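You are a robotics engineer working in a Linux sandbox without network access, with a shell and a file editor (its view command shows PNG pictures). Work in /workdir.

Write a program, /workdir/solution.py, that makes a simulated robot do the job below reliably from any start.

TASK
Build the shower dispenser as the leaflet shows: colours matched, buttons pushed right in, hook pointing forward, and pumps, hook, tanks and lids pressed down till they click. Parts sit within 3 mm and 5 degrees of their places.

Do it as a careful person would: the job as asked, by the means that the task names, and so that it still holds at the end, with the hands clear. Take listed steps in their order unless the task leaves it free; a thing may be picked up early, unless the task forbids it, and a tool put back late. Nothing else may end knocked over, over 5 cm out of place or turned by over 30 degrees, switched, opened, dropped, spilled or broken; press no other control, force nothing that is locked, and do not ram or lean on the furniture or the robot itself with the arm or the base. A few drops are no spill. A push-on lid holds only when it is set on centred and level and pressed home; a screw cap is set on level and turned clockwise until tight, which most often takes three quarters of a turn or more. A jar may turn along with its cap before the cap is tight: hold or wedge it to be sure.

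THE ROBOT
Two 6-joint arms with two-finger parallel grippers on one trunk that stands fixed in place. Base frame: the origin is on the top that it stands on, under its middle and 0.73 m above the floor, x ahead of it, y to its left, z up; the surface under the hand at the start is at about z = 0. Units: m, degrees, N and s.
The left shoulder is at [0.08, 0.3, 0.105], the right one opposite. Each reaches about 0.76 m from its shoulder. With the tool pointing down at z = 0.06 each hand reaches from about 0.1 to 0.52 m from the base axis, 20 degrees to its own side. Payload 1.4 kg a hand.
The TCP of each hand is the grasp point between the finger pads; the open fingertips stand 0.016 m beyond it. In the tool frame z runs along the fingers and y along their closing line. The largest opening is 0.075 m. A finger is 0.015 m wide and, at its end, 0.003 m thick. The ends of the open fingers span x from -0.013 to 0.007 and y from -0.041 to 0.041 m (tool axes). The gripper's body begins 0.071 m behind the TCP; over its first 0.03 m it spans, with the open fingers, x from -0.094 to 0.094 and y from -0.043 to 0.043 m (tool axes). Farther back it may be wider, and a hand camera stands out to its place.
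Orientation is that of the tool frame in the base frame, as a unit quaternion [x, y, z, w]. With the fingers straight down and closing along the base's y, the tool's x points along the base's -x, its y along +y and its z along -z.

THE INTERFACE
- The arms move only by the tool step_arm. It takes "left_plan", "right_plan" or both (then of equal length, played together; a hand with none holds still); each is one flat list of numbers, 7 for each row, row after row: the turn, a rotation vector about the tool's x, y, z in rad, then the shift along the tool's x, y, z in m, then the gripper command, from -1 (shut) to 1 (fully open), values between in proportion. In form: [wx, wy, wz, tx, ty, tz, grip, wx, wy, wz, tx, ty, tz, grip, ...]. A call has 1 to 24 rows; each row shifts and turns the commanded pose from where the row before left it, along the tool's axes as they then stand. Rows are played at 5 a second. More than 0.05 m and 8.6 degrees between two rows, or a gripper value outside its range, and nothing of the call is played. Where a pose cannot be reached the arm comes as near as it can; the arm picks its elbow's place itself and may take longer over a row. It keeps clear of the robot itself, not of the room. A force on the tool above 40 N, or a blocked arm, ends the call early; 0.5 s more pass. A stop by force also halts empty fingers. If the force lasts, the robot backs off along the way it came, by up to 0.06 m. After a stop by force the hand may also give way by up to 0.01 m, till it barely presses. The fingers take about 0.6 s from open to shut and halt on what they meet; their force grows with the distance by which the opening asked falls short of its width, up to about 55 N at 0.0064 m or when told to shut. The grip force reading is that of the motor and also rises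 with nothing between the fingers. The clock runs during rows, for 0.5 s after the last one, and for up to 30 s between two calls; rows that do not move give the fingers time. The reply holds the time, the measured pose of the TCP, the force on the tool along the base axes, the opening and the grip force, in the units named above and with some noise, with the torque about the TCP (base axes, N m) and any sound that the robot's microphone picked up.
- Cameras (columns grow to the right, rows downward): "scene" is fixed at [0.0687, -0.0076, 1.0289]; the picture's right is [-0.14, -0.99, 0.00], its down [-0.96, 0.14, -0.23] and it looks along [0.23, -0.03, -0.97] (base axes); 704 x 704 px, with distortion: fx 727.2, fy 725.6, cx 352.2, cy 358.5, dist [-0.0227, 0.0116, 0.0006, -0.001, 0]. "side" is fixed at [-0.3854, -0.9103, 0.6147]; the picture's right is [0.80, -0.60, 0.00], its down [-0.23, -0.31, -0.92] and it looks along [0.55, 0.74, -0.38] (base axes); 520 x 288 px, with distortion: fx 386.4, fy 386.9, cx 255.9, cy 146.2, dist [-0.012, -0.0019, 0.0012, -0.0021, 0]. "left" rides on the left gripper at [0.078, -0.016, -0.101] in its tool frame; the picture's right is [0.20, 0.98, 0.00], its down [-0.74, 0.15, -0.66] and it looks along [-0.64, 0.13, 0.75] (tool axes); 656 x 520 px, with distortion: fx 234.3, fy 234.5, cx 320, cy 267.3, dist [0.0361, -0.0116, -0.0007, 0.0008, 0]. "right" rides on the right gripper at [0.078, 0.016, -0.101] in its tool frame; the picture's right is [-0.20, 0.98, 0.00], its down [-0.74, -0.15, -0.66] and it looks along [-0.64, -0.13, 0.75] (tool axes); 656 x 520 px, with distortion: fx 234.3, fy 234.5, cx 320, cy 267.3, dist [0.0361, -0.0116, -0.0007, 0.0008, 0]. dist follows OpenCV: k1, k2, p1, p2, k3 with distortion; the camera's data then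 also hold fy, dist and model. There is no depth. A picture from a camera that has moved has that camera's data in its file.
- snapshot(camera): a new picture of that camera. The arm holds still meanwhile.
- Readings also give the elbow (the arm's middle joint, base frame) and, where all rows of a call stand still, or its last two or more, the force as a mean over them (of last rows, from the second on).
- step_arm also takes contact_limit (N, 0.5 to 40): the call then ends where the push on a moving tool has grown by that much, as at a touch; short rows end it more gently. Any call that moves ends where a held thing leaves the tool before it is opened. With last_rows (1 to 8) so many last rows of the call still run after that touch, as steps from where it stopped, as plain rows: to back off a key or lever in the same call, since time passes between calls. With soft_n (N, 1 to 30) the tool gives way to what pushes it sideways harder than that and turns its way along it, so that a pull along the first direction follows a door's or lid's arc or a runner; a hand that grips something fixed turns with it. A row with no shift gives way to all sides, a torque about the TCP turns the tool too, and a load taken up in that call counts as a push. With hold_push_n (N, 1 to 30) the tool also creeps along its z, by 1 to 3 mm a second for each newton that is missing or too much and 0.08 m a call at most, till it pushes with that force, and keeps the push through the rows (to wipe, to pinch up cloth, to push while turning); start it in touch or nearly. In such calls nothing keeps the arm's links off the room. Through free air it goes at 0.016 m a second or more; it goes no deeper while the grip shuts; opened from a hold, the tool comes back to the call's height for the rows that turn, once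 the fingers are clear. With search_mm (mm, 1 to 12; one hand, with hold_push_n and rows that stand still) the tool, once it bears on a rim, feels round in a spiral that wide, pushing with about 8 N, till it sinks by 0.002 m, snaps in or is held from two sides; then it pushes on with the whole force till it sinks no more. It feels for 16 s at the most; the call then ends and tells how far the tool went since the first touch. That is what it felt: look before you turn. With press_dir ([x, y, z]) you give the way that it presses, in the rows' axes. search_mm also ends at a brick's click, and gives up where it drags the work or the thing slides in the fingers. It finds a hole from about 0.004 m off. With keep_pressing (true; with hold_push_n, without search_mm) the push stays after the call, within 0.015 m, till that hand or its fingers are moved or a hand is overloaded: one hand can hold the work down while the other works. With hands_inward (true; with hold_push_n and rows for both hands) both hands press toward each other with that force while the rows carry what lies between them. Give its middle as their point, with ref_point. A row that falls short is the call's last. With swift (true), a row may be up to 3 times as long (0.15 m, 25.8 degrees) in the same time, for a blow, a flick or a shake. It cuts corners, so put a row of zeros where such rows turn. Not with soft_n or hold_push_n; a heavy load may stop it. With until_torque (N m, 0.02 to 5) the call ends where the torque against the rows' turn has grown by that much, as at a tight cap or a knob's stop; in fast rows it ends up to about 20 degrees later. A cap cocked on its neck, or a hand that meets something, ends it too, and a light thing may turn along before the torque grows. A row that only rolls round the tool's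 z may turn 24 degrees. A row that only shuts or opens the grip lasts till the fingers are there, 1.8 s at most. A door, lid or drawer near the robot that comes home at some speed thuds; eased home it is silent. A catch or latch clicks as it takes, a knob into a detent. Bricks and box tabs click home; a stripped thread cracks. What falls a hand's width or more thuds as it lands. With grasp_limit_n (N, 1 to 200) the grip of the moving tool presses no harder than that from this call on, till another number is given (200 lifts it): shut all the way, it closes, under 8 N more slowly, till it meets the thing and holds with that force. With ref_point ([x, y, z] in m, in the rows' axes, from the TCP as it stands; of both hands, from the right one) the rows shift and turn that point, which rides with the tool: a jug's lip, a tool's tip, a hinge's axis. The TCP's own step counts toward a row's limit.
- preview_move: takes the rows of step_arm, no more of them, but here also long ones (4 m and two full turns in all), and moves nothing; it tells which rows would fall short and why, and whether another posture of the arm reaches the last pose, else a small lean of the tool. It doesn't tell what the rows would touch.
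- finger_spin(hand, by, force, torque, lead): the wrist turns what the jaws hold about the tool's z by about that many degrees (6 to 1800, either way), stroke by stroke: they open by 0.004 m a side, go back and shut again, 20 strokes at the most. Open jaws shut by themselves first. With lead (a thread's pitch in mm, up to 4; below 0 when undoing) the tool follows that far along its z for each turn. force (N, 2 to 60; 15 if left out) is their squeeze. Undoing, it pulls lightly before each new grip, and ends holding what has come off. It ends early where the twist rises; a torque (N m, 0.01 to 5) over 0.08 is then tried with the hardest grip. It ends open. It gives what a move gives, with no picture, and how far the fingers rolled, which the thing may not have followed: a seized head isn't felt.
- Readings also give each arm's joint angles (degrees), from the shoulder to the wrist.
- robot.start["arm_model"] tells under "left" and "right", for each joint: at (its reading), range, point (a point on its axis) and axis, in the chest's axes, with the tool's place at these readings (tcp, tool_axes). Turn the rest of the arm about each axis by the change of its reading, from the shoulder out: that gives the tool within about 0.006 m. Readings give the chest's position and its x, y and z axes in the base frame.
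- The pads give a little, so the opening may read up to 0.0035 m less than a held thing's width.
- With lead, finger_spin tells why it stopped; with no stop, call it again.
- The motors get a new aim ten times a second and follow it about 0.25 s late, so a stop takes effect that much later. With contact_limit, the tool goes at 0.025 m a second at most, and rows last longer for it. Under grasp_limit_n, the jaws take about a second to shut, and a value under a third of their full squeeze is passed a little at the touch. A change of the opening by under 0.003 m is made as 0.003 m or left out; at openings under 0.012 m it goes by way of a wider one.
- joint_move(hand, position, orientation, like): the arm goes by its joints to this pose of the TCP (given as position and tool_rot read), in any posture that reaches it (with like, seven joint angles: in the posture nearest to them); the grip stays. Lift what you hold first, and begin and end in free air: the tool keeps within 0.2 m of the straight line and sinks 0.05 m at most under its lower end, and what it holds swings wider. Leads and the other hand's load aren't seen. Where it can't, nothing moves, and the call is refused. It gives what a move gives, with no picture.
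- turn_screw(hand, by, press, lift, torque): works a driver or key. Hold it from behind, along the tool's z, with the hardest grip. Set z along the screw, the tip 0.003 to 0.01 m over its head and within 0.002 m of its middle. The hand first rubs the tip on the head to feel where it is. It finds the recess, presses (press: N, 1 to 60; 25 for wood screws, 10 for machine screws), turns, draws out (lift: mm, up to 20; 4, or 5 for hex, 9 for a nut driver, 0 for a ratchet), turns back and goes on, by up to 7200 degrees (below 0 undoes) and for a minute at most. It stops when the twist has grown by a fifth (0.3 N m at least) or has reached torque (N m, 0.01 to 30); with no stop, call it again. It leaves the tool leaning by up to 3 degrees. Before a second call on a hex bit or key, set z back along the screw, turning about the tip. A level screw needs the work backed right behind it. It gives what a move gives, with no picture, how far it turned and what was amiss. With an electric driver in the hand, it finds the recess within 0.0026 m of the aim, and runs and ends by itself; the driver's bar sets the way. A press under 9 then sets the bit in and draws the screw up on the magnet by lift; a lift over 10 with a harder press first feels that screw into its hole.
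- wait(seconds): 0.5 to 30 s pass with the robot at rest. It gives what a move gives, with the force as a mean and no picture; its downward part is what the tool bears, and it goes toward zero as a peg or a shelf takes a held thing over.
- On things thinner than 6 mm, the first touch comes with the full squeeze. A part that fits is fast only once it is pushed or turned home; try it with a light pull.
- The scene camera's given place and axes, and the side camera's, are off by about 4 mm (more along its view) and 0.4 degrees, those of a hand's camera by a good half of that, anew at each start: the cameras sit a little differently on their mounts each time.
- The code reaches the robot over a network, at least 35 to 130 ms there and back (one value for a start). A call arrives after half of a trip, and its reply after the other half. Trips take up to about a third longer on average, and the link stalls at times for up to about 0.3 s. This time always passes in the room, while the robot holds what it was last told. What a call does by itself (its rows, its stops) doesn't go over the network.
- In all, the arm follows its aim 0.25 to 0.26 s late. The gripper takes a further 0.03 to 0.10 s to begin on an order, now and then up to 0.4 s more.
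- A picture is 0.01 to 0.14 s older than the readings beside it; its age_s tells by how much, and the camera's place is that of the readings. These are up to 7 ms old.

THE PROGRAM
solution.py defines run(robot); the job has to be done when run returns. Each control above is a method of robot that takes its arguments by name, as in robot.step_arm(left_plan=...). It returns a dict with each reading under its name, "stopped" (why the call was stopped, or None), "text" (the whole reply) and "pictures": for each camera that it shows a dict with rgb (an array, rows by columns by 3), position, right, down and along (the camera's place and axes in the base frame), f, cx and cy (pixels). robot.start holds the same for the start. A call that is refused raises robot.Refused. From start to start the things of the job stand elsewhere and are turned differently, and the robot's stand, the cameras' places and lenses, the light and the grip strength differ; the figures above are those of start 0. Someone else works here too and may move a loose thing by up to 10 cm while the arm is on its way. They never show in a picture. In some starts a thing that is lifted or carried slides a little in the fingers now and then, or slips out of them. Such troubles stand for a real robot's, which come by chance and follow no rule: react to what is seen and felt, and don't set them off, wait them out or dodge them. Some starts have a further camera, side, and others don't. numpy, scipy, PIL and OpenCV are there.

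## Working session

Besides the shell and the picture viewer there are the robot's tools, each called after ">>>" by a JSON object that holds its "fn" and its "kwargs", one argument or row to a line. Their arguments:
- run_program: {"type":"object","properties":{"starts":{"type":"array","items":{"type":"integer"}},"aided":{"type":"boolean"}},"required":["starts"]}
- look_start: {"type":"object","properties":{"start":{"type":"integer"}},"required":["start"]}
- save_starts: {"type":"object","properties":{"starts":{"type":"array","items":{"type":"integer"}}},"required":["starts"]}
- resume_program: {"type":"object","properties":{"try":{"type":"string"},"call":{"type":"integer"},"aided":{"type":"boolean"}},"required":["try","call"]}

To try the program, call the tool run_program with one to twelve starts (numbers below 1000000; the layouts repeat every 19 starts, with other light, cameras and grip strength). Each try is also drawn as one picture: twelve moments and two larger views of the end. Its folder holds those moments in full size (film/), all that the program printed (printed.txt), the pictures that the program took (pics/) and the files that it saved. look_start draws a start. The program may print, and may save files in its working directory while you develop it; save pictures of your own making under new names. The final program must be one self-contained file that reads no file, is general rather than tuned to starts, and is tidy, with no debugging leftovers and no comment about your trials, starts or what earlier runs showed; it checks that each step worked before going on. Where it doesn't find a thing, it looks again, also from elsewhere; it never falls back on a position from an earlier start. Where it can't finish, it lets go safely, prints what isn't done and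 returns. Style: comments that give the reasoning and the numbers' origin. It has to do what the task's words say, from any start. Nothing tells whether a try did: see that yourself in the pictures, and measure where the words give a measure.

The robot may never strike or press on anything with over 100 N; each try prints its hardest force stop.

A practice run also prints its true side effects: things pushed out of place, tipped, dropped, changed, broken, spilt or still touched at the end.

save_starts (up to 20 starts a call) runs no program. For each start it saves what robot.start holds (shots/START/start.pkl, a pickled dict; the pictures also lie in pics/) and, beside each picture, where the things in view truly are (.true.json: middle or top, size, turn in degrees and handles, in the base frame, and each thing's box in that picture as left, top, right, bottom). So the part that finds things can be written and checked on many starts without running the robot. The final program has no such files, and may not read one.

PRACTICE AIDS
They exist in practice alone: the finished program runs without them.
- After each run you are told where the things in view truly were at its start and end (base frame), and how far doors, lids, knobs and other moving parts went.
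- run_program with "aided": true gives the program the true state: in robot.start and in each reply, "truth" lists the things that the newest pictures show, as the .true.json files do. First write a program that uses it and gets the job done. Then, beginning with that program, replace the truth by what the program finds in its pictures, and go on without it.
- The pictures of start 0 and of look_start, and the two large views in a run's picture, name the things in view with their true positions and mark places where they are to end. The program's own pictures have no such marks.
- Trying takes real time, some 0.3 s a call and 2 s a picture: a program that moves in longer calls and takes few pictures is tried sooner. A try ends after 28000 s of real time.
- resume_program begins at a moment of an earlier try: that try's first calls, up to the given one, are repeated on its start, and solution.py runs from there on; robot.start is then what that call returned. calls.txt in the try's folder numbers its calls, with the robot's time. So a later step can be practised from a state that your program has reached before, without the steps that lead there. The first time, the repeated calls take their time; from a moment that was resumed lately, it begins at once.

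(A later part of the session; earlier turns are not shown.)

```bash
cd /workdir; cat src/g_arm.py src/h_plan.py
```

```text
# --------------------------------------------------------------------------
# Driving an arm whose joints have friction and whose readings are off.
# --------------------------------------------------------------------------

READY = np.array([0, -10, 75, 75, 0, 0]) * DEG
PLAY = np.array([0.25, 0.6, 0.5, 0.6, 0.55, 0.38]) * DEG  # friction stops a joint so far short
BACKLASH = np.array([0.17, 0, 0, 0, 0, 0]) * DEG          # the base trails its motor by this
# What the readings may be off by: each joint, the base's place, and each joint
# once more for the part that changes with the posture.
ERRORS = np.r_[np.array([2, 2, 2, 3, 3, 4]) * DEG, np.array([9, 9, 3]) * MM, np.full(6, 0.25 * DEG)]
SQUEEZE = 60  # N; in a lighter grip the parts swivel at a touch
UPPER_ARM_BOXES = [box([-46, -46, -30], [46, 46, 0]), box([-34, -28, 0], [34, 28, 264])]


class Trouble(Exception):
    """A step went wrong: the job looks again and plans anew."""


class Arm:
    """Joint angles q are those of the readings; poses are true ones, in the bench's frame."""

    def __init__(self, robot, hand):
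        self.robot, self.hand = robot, hand
        self.stand = np.array([0.06, 0.3 * SIDE[hand], 0.105])
        self.parked = READY + [100 * DEG * SIDE[hand], 0, 0, 0, 0, 0]
        self.clicks = self.pops = 0      # of catches, heard as they took and as they let go
        self.shunned = np.zeros((0, 6))  # postures that it failed to reach
        self.take(robot.start)
        self.mount = inverse(forward(self.stand, self.q)) @ given_pose(robot.start["pictures"][hand])
        self.errors, self.doubt, self.seen_at = np.zeros(15), np.diag(ERRORS ** 2), self.q
        self.aim, self.wanted = self.q.copy(), self.q.copy()  # as commanded, and as meant
        self.way, self.play, self.sag = np.zeros(6), PLAY.copy(), np.zeros(6)
        self.opening, self.neighbour = FULL_GAP, []  # the latter: boxes round the other arm, parked
        # What it holds, how wide that is, the tool's pose in that part's frame, and where it took it.
        self.part = self.width = self.grasp = self.taken_at = None

    # ----- Where it is

    def take(self, reply):
        def read(name):
            return reply[f"{self.hand}_{name}"]
        turn = Rotation.from_quat(read("tool_rot")).as_matrix()
        self.q = solve(self.stand, rigid(turn, read("position")))
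        self.gap, self.force = read("finger_gap"), np.array(read("wrist_force"))
        heard = reply["text"].partition("heard:")[2]
        self.clicks += "snap" in heard or "click" in heard
        self.pops += "pop" in heard

    @property
    def base(self):
        return self.stand + self.errors[6:9]

    @property
    def offset(self):
        return self.errors[:6] + self.errors[9:]

    def tool(self):
        return forward(self.base, self.q + self.offset - BACKLASH * self.way)

    def solve(self, poses):
        return solve(self.base, poses) - self.offset

    def is_parked(self):
        return abs(self.wanted - self.parked).max() < DEG

    def load(self):
        """The balls of what it holds, in the tool frame."""
        if self.part is None:
            return NO_LOAD
        balls = self.part.kind.balls
        return np.c_[carry(inverse(self.grasp), balls[:, :3]), balls[:, 3]]

    def gaps(self, q, gap, boxes, load=NO_LOAD):
        """Between the arm, with a load, and each box; last, its own upper arm."""
        load = np.vstack([load, [*self.mount[:3, 3], CAMERA_RADIUS]])
        points, radii = arm_balls(self.base, q + self.offset, gap, load)
        front = len(HAND_BALLS) + len(load)
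        upper = links(self.base, q + self.offset)[0]
        own = box_gaps(carry(inverse(upper), points[..., :front, :]), radii[:front], UPPER_ARM_BOXES)
        return np.concatenate([box_gaps(points, radii, boxes), own.min(-1, keepdims=True)], -1)

    def outline(self, q):
        """Boxes round this arm, for the other one to keep clear of."""
        upper, fore, _, tool = links(self.base, q + self.offset)
        return [box([-50, -50, -40], [50, 50, 310], upper), box([-50, -50, 0], [50, 50, 330], fore),
                box([-100, -60, -210], [100, 60, 20], tool)]

    # ----- Learning its errors (a Kalman filter)

    def slopes(self):
        """The tool's twist for a change of each error."""
        joints = jacobian(self.q + self.offset)
        return np.hstack([joints, np.vstack([np.zeros((3, 3)), self.tool()[:3, :3].T]), joints])

    def uncertainty(self):
        """Of the tool's pose. What was learnt of another posture fades within some 25 degrees."""
        keep = np.r_[np.ones(9), np.full(6, np.exp(-length(self.q - self.seen_at) / (25 * DEG)))]
        self.errors, self.seen_at = self.errors * keep, self.q
        self.doubt = self.doubt * np.outer(keep, keep) + np.diag((1 - keep ** 2) * ERRORS ** 2)
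        return np.sqrt(np.diag(self.slopes() @ self.doubt @ self.slopes().T))

    def learn(self, tool, weight):
        """Take in where a picture puts the tool."""
        # Edge samples err alike, so the fit is half as sure as it reckons.
        noise = 4 * np.linalg.inv(weight + np.diag(spread(20, 100) ** -2.0)) + np.diag(spread(0.03, 0.1) ** 2)
        before = self.errors
        for _ in range(3):
            slopes = self.slopes()
            gain = self.doubt @ slopes.T @ np.linalg.inv(slopes @ self.doubt @ slopes.T + noise)
            miss = untwist(inverse(self.tool()) @ tool) + slopes @ (self.errors - before)
            self.errors = before + gain @ miss
        self.doubt = self.doubt - gain @ slopes @ self.doubt

    # ----- Moving

    def send(self, aims, **options):
        """Play commanded joint angles as rows."""
        chain = [self.aim]
        for aim in aims:  # rows may be 0.05 m and 8.6 degrees long
            far, turn = apart(forward(self.stand, chain[-1]), forward(self.stand, aim))
            chain += list(np.linspace(chain[-1], aim, int(max(far / 0.046, turn / (8 * DEG))) + 2)[1:])
        poses = forward(self.stand, chain)
        rows = np.c_[untwist(inverse(poses[:-1]) @ poses[1:]),
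                     np.full(len(chain) - 1, 2 * self.opening / FULL_GAP - 1)]
        for first in range(0, len(rows), 24):
            plan = {f"{self.hand}_plan": rows[first:first + 24].ravel().tolist()}
            reply = self.robot.step_arm(**plan, **options)
            self.take(reply)
            self.aim = chain[min(first + 24, len(rows))]
            if reply["stopped"] or "out of reach" in reply["text"]:
                self.give_up(f"was stopped ({reply['stopped'] or 'out of reach'})")

    def give_up(self, why):
        """Aim where the arm stands. Rows are relative, so only joint_move can make sure of that."""
        self.shunned = np.vstack([self.shunned, self.wanted])
        self.aim, self.wanted, self.sag = self.q.copy(), self.q.copy(), np.zeros(6)
        pose = forward(self.stand, self.q)
        with contextlib.suppress(self.robot.Refused):
            self.take(self.robot.joint_move(hand=self.hand, position=pose[:3, 3].tolist(),
                                            orientation=Rotation.from_matrix(pose[:3, :3]).as_quat().tolist()))
        raise Trouble(f"the {self.hand} arm {why}")

    def follow(self, path):
        """Lead each joint by its play, the way it is going, so that it keeps to the path."""
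        aims = []
        for q in list(path) + [path[-1]]:
            self.way = np.clip(self.way + (q - self.wanted) / (0.15 * DEG), -1, 1)
            self.wanted = q
            aims.append(q + self.sag + self.way * (self.play + BACKLASH))
        self.send(aims)

    def shortfall(self):
        """Of each joint after a move through free air, from which its play is learnt."""
        miss = self.wanted + BACKLASH * self.way - self.q
        if abs(miss + self.sag).max() > 3 * DEG:
            self.give_up("is held up")
        self.play = np.clip(self.play + 0.12 * miss * self.way, PLAY / 2, PLAY * 2.5)
        return miss

    def travel(self, waypoints):
        """Straight in the joints, halting at each corner, as the arm lags by a row or more."""
        path, self.sag = [], np.zeros(6)
        for a, b in zip([self.wanted, *waypoints], waypoints):
            poses = forward(self.stand, np.linspace(a, b, 11))
            far, turn = apart(poses[:-1], poses[1:])
            count = int(10 * max(far.max() / 0.03, turn.max() / (6.5 * DEG))) + 3
            share = np.linspace(0, 1, count + 1)[1:, None]
            path += list(a + (b - a) * (share + share ** 2 * (3 - 2 * share)) / 2) + [b]
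        self.follow(path)
        self.shortfall()

    def aimed(self):
        return forward(self.base, self.wanted + self.offset)

    def line(self, start, goal, step):
        """Joint angles along a straight move of the tool."""
        six = untwist(inverse(start) @ goal)
        count = int(max(length(six[3:]) / step, length(six[:3]) / (3 * DEG))) + 1
        path = self.solve(start @ twist(np.linspace(0, 1, count + 1)[:, None] * six))
        if limit_gap(path).min() < -1.5 * DEG:
            raise Trouble(f"the {self.hand} arm cannot reach along a straight move")
        return path

    def nose_in(self, goal, step):
        """Go straight toward a pose, as far as things let the tool."""
        self.follow(self.line(self.aimed(), goal, step)[1:])

    def glide(self, goal, step=8 * MM):
        """Go straight to a pose through free air, where friction leaves the tool 1 cm short at most."""
        self.nose_in(goal, step)
        if apart(self.tool(), goal)[0] > 15 * MM:
            self.give_up("is held up")

    def aside(self, goal, axis, point):
        """By how much a point of the tool is beside its place, seen along an axis."""
        return across((carry(self.tool(), point[None]) - carry(goal, point[None]))[0], axis)

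    def settle(self, goal, back, axis, point, within):
        """Come to a pose from `back` of it, again and again until a point is well in line.

        A joint at rest sticks and then jumps, so small corrections fail. A run-up that
        takes every joint the same way each time ends within some 0.7 mm, and can be aimed.
        """
        for tries in range(8):
            path = self.line(shift(back) @ goal, goal, 5 * MM)
            last = path[-1] - path[-2]
            way = np.where(abs(last) > 0.1 * DEG, np.sign(last), np.where(self.way < 0, -1, 1))
            lazy = abs(path[-1] - path[0]) < 0.7 * DEG
            start = np.where(lazy, path[-1] - 0.7 * DEG * way, path[0])
            lead_in = self.line(self.aimed(), shift(back) @ goal, 8 * MM)
            self.follow([*lead_in[1:-1], start, start, *np.where(lazy, path[-1], path)])
            self.sag += self.shortfall() / (1.5 + tries / 2)
            if self.aside(goal, axis, point) < within * (1 + tries / 8):
                break

    def bear(self, goal, way, point, force):
        """Push with a point of the tool, from as far as it has got on its line to a goal.

        A command set deeper would bend the soft wrist and push sideways. Leading each
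        joint by its share of the load keeps the tool straight and the force true.
        Returns how far beyond the goal the tool has got.
        """
        def beyond():
            return (self.tool()[:3, 3] - goal[:3, 3]) @ way

        self.wanted = self.line(self.aimed(), shift(way * (beyond() + MM)) @ goal, 1)[-1]
        lead = leads(self.wanted + self.offset, point, force)
        aim = self.wanted + self.sag + lead * min(1, MOST_LEAD / abs(lead).max())
        self.send([*np.linspace(self.aim, aim, 4)[1:], aim, aim])
        return beyond()

    def ease(self):
        """Take the push off where the tool stands."""
        self.wanted, self.sag = self.q.copy(), np.zeros(6)
        self.send(np.linspace(self.aim, self.wanted, 4)[1:])

    def set_fingers(self, gap):
        """With a limit, even one above their full force, the fingers shut gently."""
        self.opening = np.clip(gap, 0, FULL_GAP)
        self.send([self.aim] * (5 if gap else 8), grasp_limit_n=SQUEEZE)


# --------------------------------------------------------------------------
# Planning: which hand takes a part how, and whether it is set down on the way.
# --------------------------------------------------------------------------

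OPENING = 7 * MM  # the least by which the fingers open beyond a part
REGRASP = 1.5     # the cost of setting a part down; a plain, roomy grasp costs about 0.3
FIRM, LIGHT = 36, 6  # N, as commanded: for most catches, and for a button, which only slides
TIPS = block([-7, -3, 16], [6, 3, 16]) * MM  # corners of the shut fingers' end


def effort(arm, tools, path, gap, boxes):
    """What it costs to take each tool pose through shifts (steps x poses x 3); inf if it can't be."""
    q = arm.solve(shift(path) @ tools)
    margin, cost = limit_gap(q).min(0), np.full(len(tools), np.inf)
    ok = margin > 2 * DEG
    if ok.any():
        gaps = arm.gaps(q[:, ok], np.broadcast_to(gap, ok.shape)[ok], boxes + arm.neighbour).min(0)
        # The ground's height is surer than the places of things, so it may come nearer.
        ground, things = gaps[:, :2].min(1), gaps[:, 2:].min(1)
        lean = np.arccos(np.clip(-tools[ok, 2, 2], -1, 1))
        failed = length(q[:, ok, None] - arm.shunned).min(0)
        # The robot itself may stop a hand 1.5 cm before it would touch its own arm.
        total = (2 * np.exp(-margin[ok] / (6 * DEG)) + 0.6 * (lean / (60 * DEG)) ** 2
                 + 1.5 * np.exp(-abs(ground) / (2 * MM)) + 3 * np.exp(-abs(things) / (3 * MM))
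                 + 3 * np.exp(-abs(gaps[:, -1]) / (12 * MM)) + 2 * np.exp(-failed / (20 * DEG)).sum(1))
        cost[ok] = np.where(np.minimum(ground, things) > 0.3 * MM, total, np.inf)
    return cost


def slanted(way):
    """The body stands loose in its jig. A push on a button that slants down by over
    11 degrees passes under the jig's back lip, and does not tip the body over it."""
    return unit(way - 0.27 * Z)


def nearby(boxes, point):
    """The ground, and the boxes that a hand at this point, or its arm, could touch."""
    gaps = box_gaps(point[None], 0, boxes)
    return [one for k, (one, gap) in enumerate(zip(boxes, gaps))
            if k < 2 or gap < 0.16 or box_corners(*one)[:, 2].max() > 0.09]


class Station:
    """A pose in which a part is taken up or let go: on the ground, or part way into a seat."""

    def __init__(self, kind, pose, boxes, entry=None):
        self.kind, self.seat, self.pose = kind, None, pose
        self.out, self.lead = Z, np.zeros((0, 3))
        self.ahead = 0  # the cost of using it, and of what is still to come after it
        if entry is not None:
            self.seat, self.out, self.ahead = pose, -pose[:3, :3] @ kind.way, 2 * entry
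            self.depth, lead = kind.entries[entry]
            self.pose = shift(self.out * (kind.travel - self.depth)) @ pose
            self.lead = self.out * self.depth + lead @ pose[:3, :3].T
        self.boxes = nearby(boxes, pose[:3, 3])

    def clear(self, tools):
        """How far a tool must draw back for its fingertips to be 25 mm clear of the part."""
        top = max((box_corners(self.pose @ pose, half) @ self.out).max() for pose, half in self.kind.boxes)
        return np.maximum(top - (carry(tools, TIPS) @ self.out).min(-1) + 25 * MM, 35 * MM)

    def options(self, arm, grasps, widths):
        """Tool poses and their costs, for each grasp and each twin of the part's pose."""
        tools = self.pose @ self.kind.twins @ grasps[:, None]
        # No finger gets under a part, so the fingers close within 20 degrees of level.
        some = (abs(tools[..., 2, 1]) < 0.35) & (tools[..., 2, 2] < 0.1)
        cost = np.full(some.shape, np.inf)
        if some.any():
            back = np.linspace(0, self.clear(tools[some]), 4)[..., None] * self.out
            path = np.vstack([back, self.lead[:, None] + 0 * back[:1]])
            gap = np.broadcast_to(widths[:, None] + OPENING, some.shape)[some]
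            cost[some] = effort(arm, tools[some], path, gap, self.boxes)
        if self.seat is not None:
            # A camera is least sure along its line of sight, so that should run the way in.
            sight = unit((tools @ arm.mount)[..., :3, 3] - self.pose[:3, 3])
            cost += (between(sight, self.out) / (60 * DEG)) ** 2 * 2.2 * MM / self.kind.slack
            ray = self.pose[:3, 3] + sight[..., None, :] * np.arange(40, 110, 15)[:, None] * MM
            cost += box_gaps(ray, 6 * MM, self.boxes).min(-1) < 0  # and nothing should stand in it
        return tools, cost

    def costs(self, arms):
        """For each arm and each of the kind's grasps."""
        return np.array([self.options(arm, self.kind.grasps, self.kind.widths)[1].min(1) for arm in arms])

    def opening(self, arm, tool, width):
        """The gap that leaves the fingers as much room inside as outside, up to 12 mm."""
        q = arm.solve(shift(np.linspace(0, self.clear(tool), 4)[:, None] * self.out) @ tool)
        gaps = np.minimum(width + np.arange(OPENING, 25 * MM, MM), FULL_GAP)
        outside = arm.gaps(q[:, None] + np.zeros((len(gaps), 6)), gaps, self.boxes)
        sound = outside[..., :2].min((0, 2)) > outside[:, 0, :2].min() - 0.5 * MM
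        return gaps[(np.minimum(outside[..., 2:].min((0, 2)), (gaps - width) / 2) * sound).argmax()]


class Plan:
    """The cheapest ways for a part to its seat, straight or by free places on the board.

    Given boxes to keep free, the part is only to be laid aside, anywhere outside them.
    Given another part to ignore, the plan is for when that one has gone.
    """

    def __init__(self, bench, arms, part, keep_free=None, ignore=None):
        self.bench, self.arms, self.part, self.kind = bench, arms, part, part.kind
        self.boxes, self.stages = bench.obstacles(part, ignore), []
        self.keep_free, self.without = keep_free, (part, ignore)
        if keep_free is None:
            self.goals = [Station(self.kind, seat, self.boxes, entry) for seat in bench.seats(part)
                          for entry in range(len(self.kind.entries))]
        else:
            self.goals = list(self.places(keep_free, self.kind.rests[:self.kind.usual]))
        # For each arm and grasp, the cost from holding the part to having it at a goal.
        self.held = np.full((len(arms), len(self.kind.grasps)), np.inf)
        for goal in self.goals:
            self.held = np.minimum(self.held, goal.costs(arms) + goal.ahead)

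    def places(self, keep_free, rests):
        """Stations at eight roomy spots on the board. Near the body, a hand's place is surest."""
        boxes, balls = self.boxes[2:] + keep_free, self.kind.balls
        grid = np.mgrid[-110:125:10, -320:350:10, 20:21].reshape(3, -1).T
        edge = np.minimum(grid - BOARD[0], BOARD[1] - grid)[:, :2].min(1) * MM
        spots = carry(self.bench.body, grid * MM)
        room = np.minimum(box_gaps(spots[:, None], 0, boxes).min(-1), edge + 20 * MM)
        room = np.minimum(room, 0.07) - 0.03 * length(grid) * MM
        for _ in range(8):
            spot, remote = spots[room.argmax()], length(grid[room.argmax()]) / 330
            room[length(spots - spot) < 0.09] = -1
            for rest, period in rests:
                for pose in shift([*spot[:2], BOARD_TOP * MM]) @ self.kind.lying(rest, period, 30):
                    middles = carry(pose, balls[:, :3])
                    if self.bench.height(middles).all() and box_gaps(middles, balls[:, 3], boxes).min() > 8 * MM:
                        station = Station(self.kind, pose, self.boxes)
                        station.ahead = remote ** 2
                        yield station

    def widen(self):
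        """Also allow for setting the part down, up to three times."""
        if self.stages:
            return
        self.stages = list(self.places([], self.kind.rests))
        costs = np.array([stage.costs(self.arms) for stage in self.stages]).reshape(-1, *self.held.shape)
        own = REGRASP + np.array([stage.ahead for stage in self.stages])
        for _ in range(3):
            ahead = own + (costs + self.kind.costs + self.held).min((1, 2))
            self.held = np.minimum(self.held, (costs + ahead[:, None, None]).min(0, initial=np.inf))
        for stage, cost in zip(self.stages, ahead):
            stage.ahead = cost

    def pick(self, near=None):
        """The best way to take the part: cost, arm, tool pose, grasp number and station."""
        here = Station(self.kind, self.part.pose, self.bench.obstacles(*self.without))
        tools, costs = (np.array(column) for column in zip(*[
            here.options(arm, self.kind.grasps, self.kind.widths) for arm in self.arms]))
        if near is not None:  # a hand that is there already is worth something
            turn = apart(near.tool(), tools[self.arms.index(near)])[1]
            costs[self.arms.index(near)] -= 0.6 * (turn < 15 * DEG)
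        if (costs.min(2) + self.held).min() > REGRASP + 1:
            self.widen()
        costs = costs + (self.kind.costs + self.held)[..., None]
        best = np.unravel_index(costs.argmin(), costs.shape)
        return costs[best], self.arms[best[0]], tools[best], best[1], here

    def place(self, arm):
        """The station that the part goes to, as it truly lies in the hand; at worst, back."""
        for _ in range(2):
            stations = self.goals + self.stages
            costs = np.array([station.options(arm, arm.grasp[None], np.array([arm.width]))[1][0]
                              + min(station.ahead, 50) for station in stations])
            if np.isfinite(costs).any():
                number, twin = np.unravel_index(costs.argmin(), costs.shape)
                arm.grasp = self.kind.twins[twin] @ arm.grasp
                return stations[number]
            self.widen()
        return Station(self.kind, arm.taken_at @ inverse(arm.grasp), self.boxes)


class Push:
    """The best pose of an arm at the end of pushing a part home, and the point that pushes."""

    def __init__(self, arm, kind, seat, boxes):
        self.arm, self.way = arm, seat[:3, :3] @ kind.way
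        self.width = 2 * kind.half[0] if kind is TANK else 0
        if self.width:  # a tank is open above, so it is pushed by its walls
            tools = (seat @ kind.twins[:, None] @ kind.grasps).reshape(-1, 4, 4)
            tools = tools[(tools[:, 2, 2] < -0.5) & (tools[:, 2, 3] > seat[2, 3] + 15 * MM)]
            spot, self.gap = seat[:3, 3], self.width + OPENING
            self.rise = (spot[2] + kind.half[2] - tools[:, 2, 3].min()) + 30 * MM
        else:
            yaw, lean, roll = np.mgrid[0:360:20, 0:75:5, 0:360:30].reshape(3, -1) * DEG
            tools = about(Z, yaw) @ about(Y, np.pi - lean) @ about(Z, roll - yaw)
            tools = tools[between(tools[:, :3, 2], self.way) < (88 if kind is BUTTON else 58) * DEG]
            spot, self.gap = carry(seat, -kind.nose[None])[0], 0
            self.rise = kind.travel - kind.entries[-1][0] + 25 * MM
            # The corner or edge of the tips that leads is put on the spot.
            corners = carry(tools, TIPS)
            depth = corners @ self.way
            weight = np.exp((depth - depth.max(1, keepdims=True)) / (0.7 * MM))
            leading = (corners * weight[..., None]).sum(1) / weight.sum(1, keepdims=True)
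            tools = shift(spot - leading - self.way * (depth.max(1) - leading @ self.way)[:, None]) @ tools
            balls = carry(inverse(seat) @ tools, hand_points(0))  # nothing else may touch first
            tools = tools[box_gaps(balls, HAND_BALLS[:, 3], kind.boxes).min(1) > -MM]
        slant = between(tools[:, :3, 2], self.way)
        path = np.linspace(-self.rise, 0, 4)[:, None, None] * self.way + np.zeros((len(tools), 3))
        cost = effort(arm, tools, path, self.gap, nearby(boxes, spot)) + (slant / (60 * DEG)) ** 2
        points, ok = carry(inverse(tools), spot[None])[:, 0], np.isfinite(cost)
        if ok.any():
            q = arm.solve(tools[ok])
            lead = leads(q + arm.offset, points[ok], slanted(self.way) * (LIGHT if kind is BUTTON else FIRM))
            cost[ok] += 2 * (abs(lead).max(1) / MOST_LEAD) ** 3 + 3 * (limit_gap(q + lead) < 0)
        self.cost, self.tool, self.point = cost.min(), tools[cost.argmin()], points[cost.argmin()]

    def before(self, distance):
        return shift(-distance * self.way) @ self.tool
```

```bash
cd /workdir; cat src/c_vision.py; cat dev/trace.py dev/x5.py dev/tr.sh dev/build.py
```

```text
# --------------------------------------------------------------------------
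# Vision: fitting a shape's edges to pictures.
# --------------------------------------------------------------------------

def soft(value, width):
    return 1 / (1 + np.exp(np.clip(-value / width, -20, 20)))


def sample(image, pixels):
    """Bilinear look-up of an n x m array of pixels."""
    return cv2.remap(image, pixels.astype(np.float32), None, cv2.INTER_LINEAR,
                     borderMode=cv2.BORDER_REPLICATE)


def given_pose(picture):
    axes = np.array([picture["right"], picture["down"], picture["along"]]).T
    return rigid(Rotation.from_matrix(axes).as_matrix(), picture["position"])


class View:
    """A picture, its camera's pose, and how much each pixel has each look."""

    def __init__(self, picture, pose, solids=()):
        self.pose, self.solids = pose, list(solids)
        self.rgb = picture["rgb"].astype(np.float32)
        self.focal = np.array([picture["f"], picture.get("fy", picture["f"])])
        self.centre = np.array([picture["cx"], picture["cy"]])
        self.lens = np.array(picture.get("dist", np.zeros(5)), float)
        self.size = np.array(self.rgb.shape[1::-1])
        # Ratios of the channels stay put when the light changes. As logarithms
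        # (red / green, blue / green), the board is at (0.31, -0.16).
        red, green, blue = np.log(cv2.GaussianBlur(self.rgb, (0, 0), 0.7) + 8).transpose(2, 0, 1)
        u, v, level = red - green, blue - green, (red + green + blue) / 3
        board = (abs(u - 0.31) < 0.12) & (abs(v + 0.16) < 0.12) & (abs(level - 4.45) < 0.45)
        middle = 4.5
        if board.mean() > 0.02:
            u, v = u - np.median(u[board]) + 0.31, v - np.median(v[board]) - 0.16
            middle = np.median(level[board])
        # The limits lie between white (0.05, 0) and each colour with the lamp's glare on it.
        tints = np.array([np.minimum(v - u - 0.16, -u - 0.03), np.minimum(u - 0.15, u + 1.5 * v - 0.26),
                          np.minimum(-u, -v) - 0.06])
        grey = soft(0.23 - u + v, 0.05) * soft(-tints.max(0), 0.035)
        # A part tints the white beside it, so its own fuller colour must count for more.
        colours = list(soft(tints, 0.035) * np.clip(0.7 + tints, 0.7, 1.2))
        bright = soft(level - middle - 0.2, 0.1)
        brown = soft(u - 0.22, 0.03) * soft(-v, 0.03) * soft(middle + 0.5 - level, 0.1)
        # A pump is told from the board by its hue, and from grey things by its brightness.
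        black, white = grey * (1 - bright), grey * bright
        self.looks = np.array(colours + [2 * level, -2 * level, grey, black, brown, soft(-v - 0.8, 0.05),
                                         0.8 * (black - level), 0.5 * (white + grey + level), 2 * level],
                              np.float32)
        # How much a step in brightness, either way, counts for an edge of each look.
        self.blind = 1.0 * (np.array(LOOKS) == "crease")

    def project(self, points):
        local = (points - self.pose[:3, 3]) @ self.pose[:3, :3]
        flat = local[..., :2] / np.maximum(local[..., 2:], 0.01)
        x, y = flat[..., 0], flat[..., 1]
        k1, k2, p1, p2, k3 = self.lens
        r2 = np.minimum(x * x + y * y, 3.6)  # the lens model folds back beyond the corners
        gain = 1 + r2 * (k1 + r2 * (k2 + r2 * k3))
        bent = np.stack([x * gain + 2 * p1 * x * y + p2 * (r2 + 2 * x * x),
                         y * gain + 2 * p2 * x * y + p1 * (r2 + 2 * y * y)], -1)
        return bent * self.focal + self.centre

    def at_height(self, pixels, z):
        """Where the rays of these pixels meet a level plane."""
        flat = cv2.undistortPoints(((pixels - self.centre) / self.focal).reshape(-1, 1, 2),
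                                   np.eye(3), self.lens)[:, 0]
        rays = np.c_[flat, np.ones(len(flat))] @ self.pose[:3, :3].T
        eye = self.pose[:3, 3]
        return eye + rays * ((z - eye[2]) / np.minimum(rays[:, 2], -1e-3))[:, None]

    def scale(self, point):
        """Pixels per metre at a point."""
        return self.focal[0] / np.maximum((point - self.pose[:3, 3]) @ self.pose[:3, 2], 0.03)

    def outline(self, corners):
        """A mask of what a convex thing with these corners covers."""
        pairs = np.array(list(itertools.combinations(corners, 2)))
        points = np.linspace(pairs[:, 0], pairs[:, 1], 12).reshape(-1, 3)
        points = points[unit(points - self.pose[:3, 3]) @ self.pose[:3, 2] > 0.3]
        mask = np.zeros(self.size[::-1], np.uint8)
        if len(points) > 2:
            cv2.fillConvexPoly(mask, cv2.convexHull(np.rint(self.project(points)).astype(np.int32)), 1)
        return mask

    def blobs(self, look, z, allowed, least=0.5):
        """Patches of a look, laid on a level plane: their points and areas."""
        mask = (self.looks[LOOKS.index(look)] > least).astype(np.uint8) & allowed
        mask = cv2.morphologyEx(mask, cv2.MORPH_OPEN, np.ones((3, 3), np.uint8))
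        for contour in cv2.findContours(mask, cv2.RETR_LIST, cv2.CHAIN_APPROX_NONE)[0]:
            if cv2.contourArea(contour, oriented=True) < 0:  # the others are holes
                points = self.at_height(contour[:, 0].astype(float), z)
                yield points, cv2.contourArea(points[:, :2].astype(np.float32))

    def sees(self, points, solids=()):
        """Which points are in the picture, with no solid in front of them."""
        pixels, eye = self.project(points), self.pose[:3, 3]
        seen = ((pixels > 3) & (pixels < self.size - 4)).all(1)
        seen &= (points - eye) @ self.pose[:3, 2] > 0.02
        for planes in self.solids + list(solids):
            start = planes[:, :3] @ eye + planes[:, 3]
            rate = (points[seen] - eye) @ planes[:, :3].T
            share = -start / np.where(abs(rate) < 1e-12, 1e-12, rate)
            enter = np.where(rate < 0, share, 0).max(1)
            leave = np.where(rate >= 0, share, 1).min(1)
            seen[seen] = np.maximum(enter, 0) >= np.minimum(leave, 1)
        return seen

    def edges(self, shape, pose, solids=()):
        """The edge samples in sight: numbers, points, pixels and inward normals."""
        to_eye = unit(carry(inverse(pose), self.pose[None, :3, 3]) - shape.points)
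        least = np.where(shape.hidden.any(1), 0, 0.15)  # marks blur at a grazing angle
        # An edge seen end on covers few pixels, so it keeps only as few of its samples.
        kept = np.arange(len(least)) * 0.618 % 1 < 1.25 * across(shape.along, to_eye)
        facing = (shape.face * to_eye).sum(1)
        if shape.chrome:  # a face that mirrors the board cannot be told from it
            kept &= shape.hidden.any(1) | ((2 * facing[:, None] * shape.face - to_eye) @ pose[2, :3] > 0)
        index = np.flatnonzero(kept & (facing > least) & ((shape.hidden * to_eye).sum(1) <= 0))
        points = carry(pose, shape.points[index])
        seen = self.sees(points, list(solids) + placed(shape, pose, -0.4 * MM))
        index, points = index[seen], points[seen]
        pixels = self.project(points)
        along, inward = (self.project(points + 1e-4 * way[index] @ pose[:3, :3].T) - pixels
                         for way in (shape.along, shape.inward))
        normals = unit(along[:, ::-1] * [-1, 1])
        return index, points, pixels, normals * np.sign((normals * inward).sum(1))[:, None]

    def contrast(self, looks, pixels, normals, reach):
        """How much more of its look lies inside each edge than outside it."""
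        inner, outer = (np.clip(np.rint(pixels + way * reach * normals), 0, self.size - 1).astype(int)
                        for way in (1, -1))
        step = self.looks[looks, inner[..., 1], inner[..., 0]] - self.looks[looks, outer[..., 1], outer[..., 0]]
        if self.blind[looks].any():
            plain = self.looks[-1, inner[..., 1], inner[..., 0]] - self.looks[-1, outer[..., 1], outer[..., 0]]
            step = np.where(self.blind[looks], np.maximum(step, self.blind[looks] * np.minimum(abs(plain), 1)), step)
        return np.clip(step, -0.5, 1)

    def support(self, shape, pose, solids):
        """A coarse count of the edge samples that are borne out."""
        index, _, pixels, normals = self.edges(shape, pose, solids)
        return self.contrast(shape.look[index], pixels, normals, max(2, 2.5 * MM * self.scale(pose[:3, 3]))).sum()

    def search(self, looks, pixels, normals, reach):
        """The offset of the best edge along each normal, and its strength (0 to 1)."""
        offsets = np.arange(-round(2 * reach), round(2 * reach) + 1) / 2
        line = pixels[:, None] + offsets[:, None] * normals[:, None]
        across = normals[:, None]
        step = length(sample(self.rgb, line + across / 2) - sample(self.rgb, line - across / 2))
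        match = sum(self.contrast(looks[:, None], line, across, r) for r in (1.6, 2.8)) / 2
        strength = np.clip(1.3 * match, 0, 1) * np.minimum(1.3 * step / (step + 10), 1)
        peak = (step[:, 1:-1] >= step[:, 2:]) & (step[:, 1:-1] > step[:, :-2])
        strength = strength[:, 1:-1] * peak
        best = (strength * np.exp(-0.5 * (offsets[1:-1] / reach) ** 2)).argmax(1)
        row = np.arange(len(best))
        a, b, c = (step[row, best + k] for k in range(3))
        fine = np.clip(0.5 * (a - c) / np.minimum(a - 2 * b + c, -1e-6), -1, 1)
        return offsets[best + 1] + fine / 2, strength[row, best]

    def slopes(self, points, normals, frame):
        """Pixels that each edge moves along its normal for a twist in `frame`."""
        local = (points - self.pose[:3, 3]) @ self.pose[:3, :3]
        pull = normals * self.focal / local[:, 2:]
        pull = np.c_[pull, -(pull * local[:, :2]).sum(1) / local[:, 2]]
        pull = pull @ self.pose[:3, :3].T @ frame[:3, :3]
        return np.c_[np.cross(carry(inverse(frame), points), pull), pull]


def placed(shape, pose, grow=1.5 * MM):
    """A shape's solids at a pose, as planes."""
    back = inverse(pose)
    return [planes @ back - [0, 0, 0, grow] for planes in shape.solids]


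@dataclass
class Fit:
    pose: np.ndarray
    score: float        # the share of the edges in sight that were found in place
    count: int          # edge samples in sight
    weight: np.ndarray  # what the pictures tell of a twist in the fit's frame (1 / covariance)

    @property
    def merit(self):
        """The edges explained, beyond the 0.3 of them that chance may give."""
        return (self.score - 0.3) * self.count


def fit(views, shape, guess, sigma, frame=None, solids=()):
    """The pose of a shape that is off `guess` by about `sigma`, a twist in `frame`."""
    frame = shift(guess[:3, 3]) if frame is None else frame
    local = inverse(frame) @ guess
    rng = np.random.default_rng(0)

    def sightings(six):
        pose = frame @ twist(six) @ local
        found = [(view, *view.edges(shape, pose, solids)) for view in views]
        return [entry for entry in found if len(entry[1])]

    def doubt(found, sigma):
        """By how many pixels the edges may be off."""
        return max([np.sqrt(((view.slopes(points, normals, frame) * sigma) ** 2).sum(1).mean())
                    for view, _, points, _, normals in found], default=0)

    # Far off, nearest edges mislead: draw poses and keep the best, in rounds.
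    six, width = np.zeros(6), sigma
    found = sightings(six)
    for _ in range(7):
        off = doubt(found, width)
        if off < 1.5:
            break
        draws = six + width * np.r_[np.zeros((1, 6)), rng.normal(size=(300, 6))]
        poses, merit = frame @ twist(draws) @ local, -0.7 * ((draws / sigma) ** 2).sum(1)
        for view, index, points, _, normals in found:
            pick = rng.permutation(len(index))[:200]
            pixels = view.project(carry(poses, shape.points[index[pick]]))
            widest = np.maximum(5 * MM * view.scale(points[pick, None]), 5)  # within the narrower marks
            for reach in (2, np.clip(off / 2, 3, widest)):
                merit += view.contrast(shape.look[index[pick]], pixels, normals[pick], reach).sum(1) / 2
        best = draws[np.argsort(-merit)[:15]]
        six, width = best[:7].mean(0), 0.25 * width + 0.75 * best.std(0)
        found = sightings(six)

    # Then Gauss-Newton on the distances to the edges, searching ever nearer.
    weight, hits = np.zeros((6, 6)), [np.zeros(0)]
    for reach in (6, 4, 3, 2.5, 2, 2):
        if not found:
            break
        # Close by, the 0.25 mm to which a shape is known count for more than the blur.
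        coarse = np.concatenate([np.hypot(0.95, 0.35 * MM * view.scale(points))
                                 for view, _, points, _, _ in found])
        reach = min(reach, 2 + 2 * doubt(found, sigma))
        slope, offset, strength = (np.concatenate(column) for column in zip(*[
            (view.slopes(points, normals, frame),
             *view.search(shape.look[index], pixels, normals, reach * np.median(coarse) ** 2))
            for view, index, points, pixels, normals in found]))
        slope, offset, step = slope / coarse[:, None], offset / coarse, np.zeros(6)
        for _ in range(4):
            miss = offset - slope @ step
            trust = strength / (1 + (miss / (reach / 4)) ** 2) / (reach / 3) ** 2
            weight = slope.T @ (trust[:, None] * slope)
            step = np.linalg.solve(weight + np.diag(sigma ** -2.0),
                                   slope.T @ (trust * offset) - six / sigma ** 2)
        hits = [strength * np.exp(-0.5 * ((offset - slope @ step) / 0.8) ** 2)]
        six = untwist(twist(step) @ twist(six))
        found = sightings(six)
    hits = hits[0]
    return Fit(frame @ twist(six) @ local, hits.sum() / max(len(hits), 1), len(hits), weight)


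def sweep(view, shape, poses, span, solids=()):
    """Slide a shape over the table from each pose; the best places, likeliest first."""
    step = 3 * MM if max(span) < 0.06 else 5 * MM
    slides = np.stack(np.meshgrid(*(np.arange(-s, s + MM, step) for s in span)), -1).reshape(-1, 2)
    results = []
    for pose in poses:
        index, points, pixels, normals = view.edges(shape, pose, solids)
        if len(index) < 12:
            continue
        pick = np.unique(np.linspace(0, len(index) - 1, 90).astype(int))
        rates = np.array([view.project(points[pick] + MM * way) - pixels[pick] for way in (X, Y)]) / MM
        moved = pixels[pick] + np.tensordot(slides, rates, 1)
        reach = max(2, step * view.scale(pose[:3, 3]))
        merit = view.contrast(shape.look[index[pick]], moved, normals[pick], reach).mean(1)
        # Of two equal matches, the one that explains more edges is the likelier.
        results.append((merit.max() * len(index) ** 0.3, shift([*slides[merit.argmax()], 0]) @ pose))
    return [pose for _, pose in sorted(results, key=lambda result: -result[0])]
import os,pickle,time,traceback,functools
from rec import Rec
np.set_printoptions(suppress=True,linewidth=200,precision=2)
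def sixs(v): return '['+' '.join('%5.2f'%a for a in np.r_[v[:3]/DEG,v[3:]/MM])+']'
_tr=[None,None]
def T(*a):
    r=_tr[1]; line=('%4d %6.1f '%(r.n,r.time) if r is not None else '')+' '.join(str(x) for x in a)
    if _tr[0] is None: print(line)
    else: _tr[0].write(line+'\n'); _tr[0].flush()
def wrap(cls,name,before=None,after=None):
    f=getattr(cls,name)
    @functools.wraps(f)
    def g(*a,**k):
        c=before(*a,**k) if before else None; t=time.process_time()
        r=f(*a,**k)
        if after: after(r,c,time.process_time()-t,*a,**k)
        return r
    setattr(cls,name,g)
_loc=[]
wrap(Bench,'locate',after=lambda r,c,t,*a:_loc.append(r))
wrap(Job,'register',before=lambda s,arm,v:(_loc.clear(),arm.tool())[1],after=lambda r,c,t,s,arm,v:T('  reg',arm.hand,r,'%.2f/%d x%d'%(_loc[-1].score,_loc[-1].count,len(_loc)),sixs(untwist(inverse(c)@arm.tool())),'%.1fs'%t))
def true_of(p,P):
    """the true entry nearest to pose P, with its centre in the program's frame"""
    R=_tr[1]
    if R is None or not R.truth: return None
    nm={'pump':'pump unit','hook':'flannel hook'}.get(p.kind.name)
    c=[t for t in R.truth if t['name']==nm or (p.colour and t['name'].startswith(p.colour) and t['name'].endswith(p.kind.name))]
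    B=[t for t in R.start['truth'] if t['name']=='dispenser body'][0]['centre']
    ctr=carry(inverse(_job[0].bench.body)@P,np.array([[-0.0125,0,0.0015]])*(p.kind is HOOK))[0]
    c=[(np.array(t['centre'])-[B[0],B[1],0],t) for t in c]
    if not c: return None
    x,t=min(c,key=lambda a:length(a[0]-ctr))
    return 'true %s tilt %s yaw %s, est-true %s'%(np.round(x/MM),t['tilt'],t['yaw'],np.round((ctr-x)/MM,1))
_job=[None]
def rel(P): return sixs(untwist(inverse(_job[0].bench.body)@P))
def pstr(P): P=inverse(_job[0].bench.body)@P; return '%s up%s'%(np.round(P[:3,3]/MM),np.round(P[2,:3],2))
wrap(Job,'find_in_hand',before=lambda s,arm,v,f:arm.grasp,after=lambda r,c,t,s,arm,v,f:T('  hand %.2f/%d'%(s.debug.score,s.debug.count),sixs(untwist(shift(-PAD*Z)@inverse(arm.grasp)@c@shift(PAD*Z))),'gap %.1f'%(arm.gap/MM)))
wrap(Job,'look',after=lambda r,c,t,s,arm,*a,**k:arm.part is not None and T('   ',true_of(arm.part,arm.tool()@inverse(arm.grasp))))
wrap(Arm,'settle',before=lambda s,*a:_tr[1].n,after=lambda r,c,t,s,g,b,ax,p,w:T('  settle x%d'%(_tr[1].n-c),'%.1f'%(s.aside(g,ax,p)/MM),sixs(untwist(inverse(g)@s.tool()))))
wrap(Arm,'nose_in',after=lambda r,c,t,s,g,*a:T('  glide',(s.tool()[:3,3]-g[:3,3])/MM,'F',s.force))
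wrap(Arm,'set_fingers',after=lambda r,c,t,s,g,**k:T('  fingers %.1f -> %.1f'%(g/MM,s.gap/MM),_tr[1].last[s.hand+'_grip_force']))
wrap(Plan,'pick',after=lambda r,c,t,s,*a,**k:T(' pick',s.part.name,pstr(s.part.pose),'cost %.1f'%r[0],r[1].hand,'lean %.0f'%(np.arccos(np.clip(-r[2][2,2],-1,1))/DEG),'w%.0f'%(s.kind.widths[r[3]]/MM),'%.1fs'%t,true_of(s.part,s.part.pose)))
wrap(Plan,'place',after=lambda r,c,t,s,arm:T(' place','SEAT%.0f'%(r.depth/MM) if r.seat is not None else 'stage',pstr(r.pose),'lean %.0f'%(np.arccos(np.clip(-(r.pose@arm.grasp)[2,2],-1,1))/DEG)))
wrap(Bench,'review',after=lambda r,c,t,s,v,close:T('  review',close,'lost',[p.name for p in r],'missing',[p.name for p in s.parts if p.pose is None and not p.held],'%.1fs'%t))
def odd(r):
    return ' | '.join(l for l in r['text'].split('\n') if not l.startswith(('time','left_','right_','chest','left joints','right joints','truth','stops so far','head pan')))
wrap(Arm,'take',after=lambda r,c,t,s,rep:odd(rep) and _tr[1] is not None and T('  TEXT',odd(rep)[:400]))
def save_state(job,arm=None):
    R=job.robot; parts=job.bench.parts
    os.makedirs('st',exist_ok=True); st=dict(arm=None if arm is None else job.arms.index(arm),scene=job.scene,rng=job.rng,bench={k:v for k,v in vars(job.bench).items() if k!='parts'},
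        parts=[{k:v for k,v in vars(p).items() if k not in('kind','shape','debug')} for p in parts],
        arms=[{k:(parts.index(v) if k=='part' and v is not None else v) for k,v in vars(a).items() if k!='robot'} for a in job.arms],start=R.start.get('truth'))
    pickle.dump(st,open('st/%s_%d.pkl'%('state' if arm is None else 'look',R.n),'wb'))
def load_state(R,path):
    st=pickle.load(open(path,'rb')); job=Job.__new__(Job); job.robot=R; job.bench=Bench(); job.scene=st['scene']; job.rng=st['rng']; job.searches=job.setbacks=0
    vars(job.bench).update(st['bench'])
    for p,d in zip(job.bench.parts,st['parts']): vars(p).update(d)
    job.arms=[]
    for d in st['arms']:
        a=Arm.__new__(Arm); a.pops=0; vars(a).update(d); a.robot=R
        if a.part is not None: a.part=job.bench.parts[a.part]
        job.arms.append(a)
    for a,o in zip(job.arms,job.arms[::-1]): a.neighbour=o.outline(o.parked)
    R.start=dict(R.start,truth=st['start']); _job[0]=job; job.looker=None if st.get('arm') is None else job.arms[st['arm']]
    return job
wrap(Job,'look',before=lambda s,arm,*a,**k:save_state(s,arm))
wrap(Arm,'bear',after=lambda r,c,t,s,g,w,p,F:T('  bear %.0f'%length(F),(carry(s.tool(),p[None])-carry(g,p[None]))[0]/MM,'F',s.force,'lag %.1f'%(abs(s.aim-s.q).max()/DEG)))
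wrap(Job,'measure',after=lambda r,c,t,s,p,v:T('  measure %.1f %.2f/%d'%(r/MM,s.debug.score,s.debug.count),sixs(untwist(inverse(p.seat)@p.pose)),true_of(p,p.pose)))
wrap(Job,'sink',before=lambda s,arm,st,*a:T(' gate',sixs(untwist(inverse(shift(st.out*(st.depth+3*MM))@a[0]@inverse(arm.grasp))@arm.tool()@inverse(arm.grasp)))),after=lambda r,c,t,s,arm,st,*a:T(' sink',r,((arm.tool()@inverse(arm.grasp))[:3,3]-st.pose[:3,3])/MM))
wrap(Job,'best_push',after=lambda r,c,t,s,p:T(' push',p.name,r.arm.hand,'cost %.1f lean %.0f'%(r.cost,between(r.tool[:3,2],-Z)/DEG),'%.1fs'%t))
wrap(Job,'look_at',before=lambda s,spot,*a:T(' look_at',np.round(carry(inverse(s.bench.body),spot[None])[0]/MM)))
wrap(Job,'unblock',after=lambda r,c,t,s,plan,cost:T(' unblock',plan.part.name,'->',r.part.name,'%.1fs'%t))
wrap(Part,'arrive',after=lambda r,c,t,s:T('HOME',s.name,true_of(s,s.pose)))
wrap(Job,'report',before=lambda s,tr:T('TROUBLE',tr,'' if isinstance(tr,Trouble) else traceback.format_exc()))
wrap(Job,'advance',before=lambda s,w:(save_state(s),T('ADVANCE',[p.name for p in w])))
class Cap(BaseException): pass
def _cap(s,*a):
    if s.robot.time>2900: raise Cap()
wrap(Job,'attempt',before=_cap)
def run(robot):
    R=Rec(robot); _tr[:]=[open('trace.txt','w'),R]; job=_job[0]=Job(R); t0=time.time()
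    T('START',time.strftime('%H:%M:%S'))
    try: job.work(); T('DONE')
    except BaseException: T(traceback.format_exc()); print('failed',traceback.format_exc().splitlines()[-1])
    try: job.finish(); job.picture('scene')
    except BaseException: T(traceback.format_exc())
    T('END real %.0f cpu %.0f'%(time.time()-t0,time.process_time()))
#!/bin/bash
# tr.sh RUN [from] [to] : compact trace
awk -v a=${2:-0} -v b=${3:-99999} '{if ($1 ~ /^[0-9]+$/) n=$1} n+0>=a && n+0<=b' /workdir/runs/$1/trace.txt | grep -v "TEXT head pan" | grep -v "reg .* True" | grep -v "review .* lost \[\] missing \[\]" | sed -E 's/^ *([0-9]+) +[0-9.]+ /\1 /; s/ +/ /g; s/\[ /[/g; s/ \]/]/g; s/\. / /g; s/\.\]/]/g; s/ [0-9.]+s / /; s/ [0-9.]+s$//' | cut -c1-220
import glob,sys
src=''.join(open(f).read() for f in sorted(glob.glob('/workdir/src/*.py')))
if len(sys.argv)>1: src+='\n\nimport sys; sys.path.insert(0,"/workdir/dev")\n'+open('/workdir/dev/trace.py').read()+'\n'+open('/workdir/dev/'+sys.argv[1]).read()
open('/workdir/solution.py','w').write(src); print(len(src.splitlines()),'lines')
```

```bash
cd /workdir/dev; grep -n "ADVANCE\|TROUBLE\|HOME" ../runs/022_start80/trace.txt | cut -c1-150 | sed -n 18,60p
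```

```text
286: 261  626.9 ADVANCE ['blue button', 'green button']
295: 270  642.0 ADVANCE ['blue button', 'green button']
299: 272  643.7 HOME green button true [-37. -52.  37.] tilt 0 yaw -90.0, est-true [-0.5  1.   0.6]
300: 272  643.7 ADVANCE ['blue button']
350: 308  724.0 ADVANCE ['blue button']
359: 317  743.0 ADVANCE ['blue button']
363: 319  744.7 HOME blue button true [-37.  76.  37.] tilt 0 yaw -90.0, est-true [-0.5  1.   0.6]
364: 319  744.7 ADVANCE ['hook']
488: 419  929.6 TROUBLE the hook has shifted in the fingers 
501: 426  945.3 ADVANCE ['hook']
507: 432  966.6 TROUBLE the hook is not where it was 
508: 432  966.6 ADVANCE ['hook']
560: 473 1055.5 ADVANCE ['hook']
573: 487 1080.8 TROUBLE the right arm was stopped (stopped in row 3 (right hand): the force on the tool passed its limit at 40 N (the readings are fro
574: 487 1080.8 ADVANCE ['hook']
587: 501 1108.2 TROUBLE the right arm was stopped (stopped in row 2 (right hand): the force on the tool passed its limit at 40 N (the readings are fro
588: 501 1108.2 ADVANCE ['hook']
601: 515 1134.1 TROUBLE the right arm was stopped (stopped in row 2 (right hand): the force on the tool passed its limit at 41 N (the readings are fro
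602: 515 1134.1 ADVANCE ['hook']
615: 528 1157.7 TROUBLE the right arm was stopped (stopped in row 3 (right hand): the force on the tool passed its limit at 40 N (the readings are fro
616: 528 1157.7 ADVANCE ['hook']
628: 542 1186.0 TROUBLE the right arm was stopped (stopped in row 5 (right hand): the force on the tool passed its limit at 40 N (the readings are fro
629: 542 1186.0 ADVANCE ['hook']
642: 557 1217.5 TROUBLE the right arm was stopped (stopped in row 3 (right hand): the force on the tool passed its limit at 42 N (the readings are fro
643: 557 1217.5 ADVANCE ['hook']
656: 571 1244.4 TROUBLE the right arm was stopped (stopped in row 2 (right hand): the force on the tool passed its limit at 40 N (the readings are fro
657: 571 1244.4 ADVANCE ['hook']
670: 584 1267.2 TROUBLE the right arm was stopped (stopped in row 2 (right hand): the force on the tool passed its limit at 41 N (the readings are fro
671: 584 1267.2 ADVANCE ['hook']
684: 597 1289.1 TROUBLE the right arm was stopped (stopped in row 3 (right hand): the force on the tool passed its limit at 42 N (the readings are fro
685: 597 1289.1 ADVANCE ['hook']
698: 611 1313.6 TROUBLE the right arm was stopped (stopped in row 3 (right hand): the force on the tool passed its limit at 40 N (the readings are fro
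699: 611 1313.6 ADVANCE ['hook']
712: 625 1340.6 TROUBLE the right arm was stopped (stopped in row 2 (right hand): the force on the tool passed its limit at 40 N (the readings are fro
713: 625 1340.6 ADVANCE ['hook']
726: 638 1364.4 TROUBLE the right arm was stopped (stopped in row 4 (right hand): the force on the tool passed its limit at 43 N (the readings are fro
727: 638 1364.4 ADVANCE ['hook']
740: 651 1385.2 TROUBLE the right arm was stopped (stopped in row 3 (right hand): the force on the tool passed its limit at 40 N (the readings are fro
```

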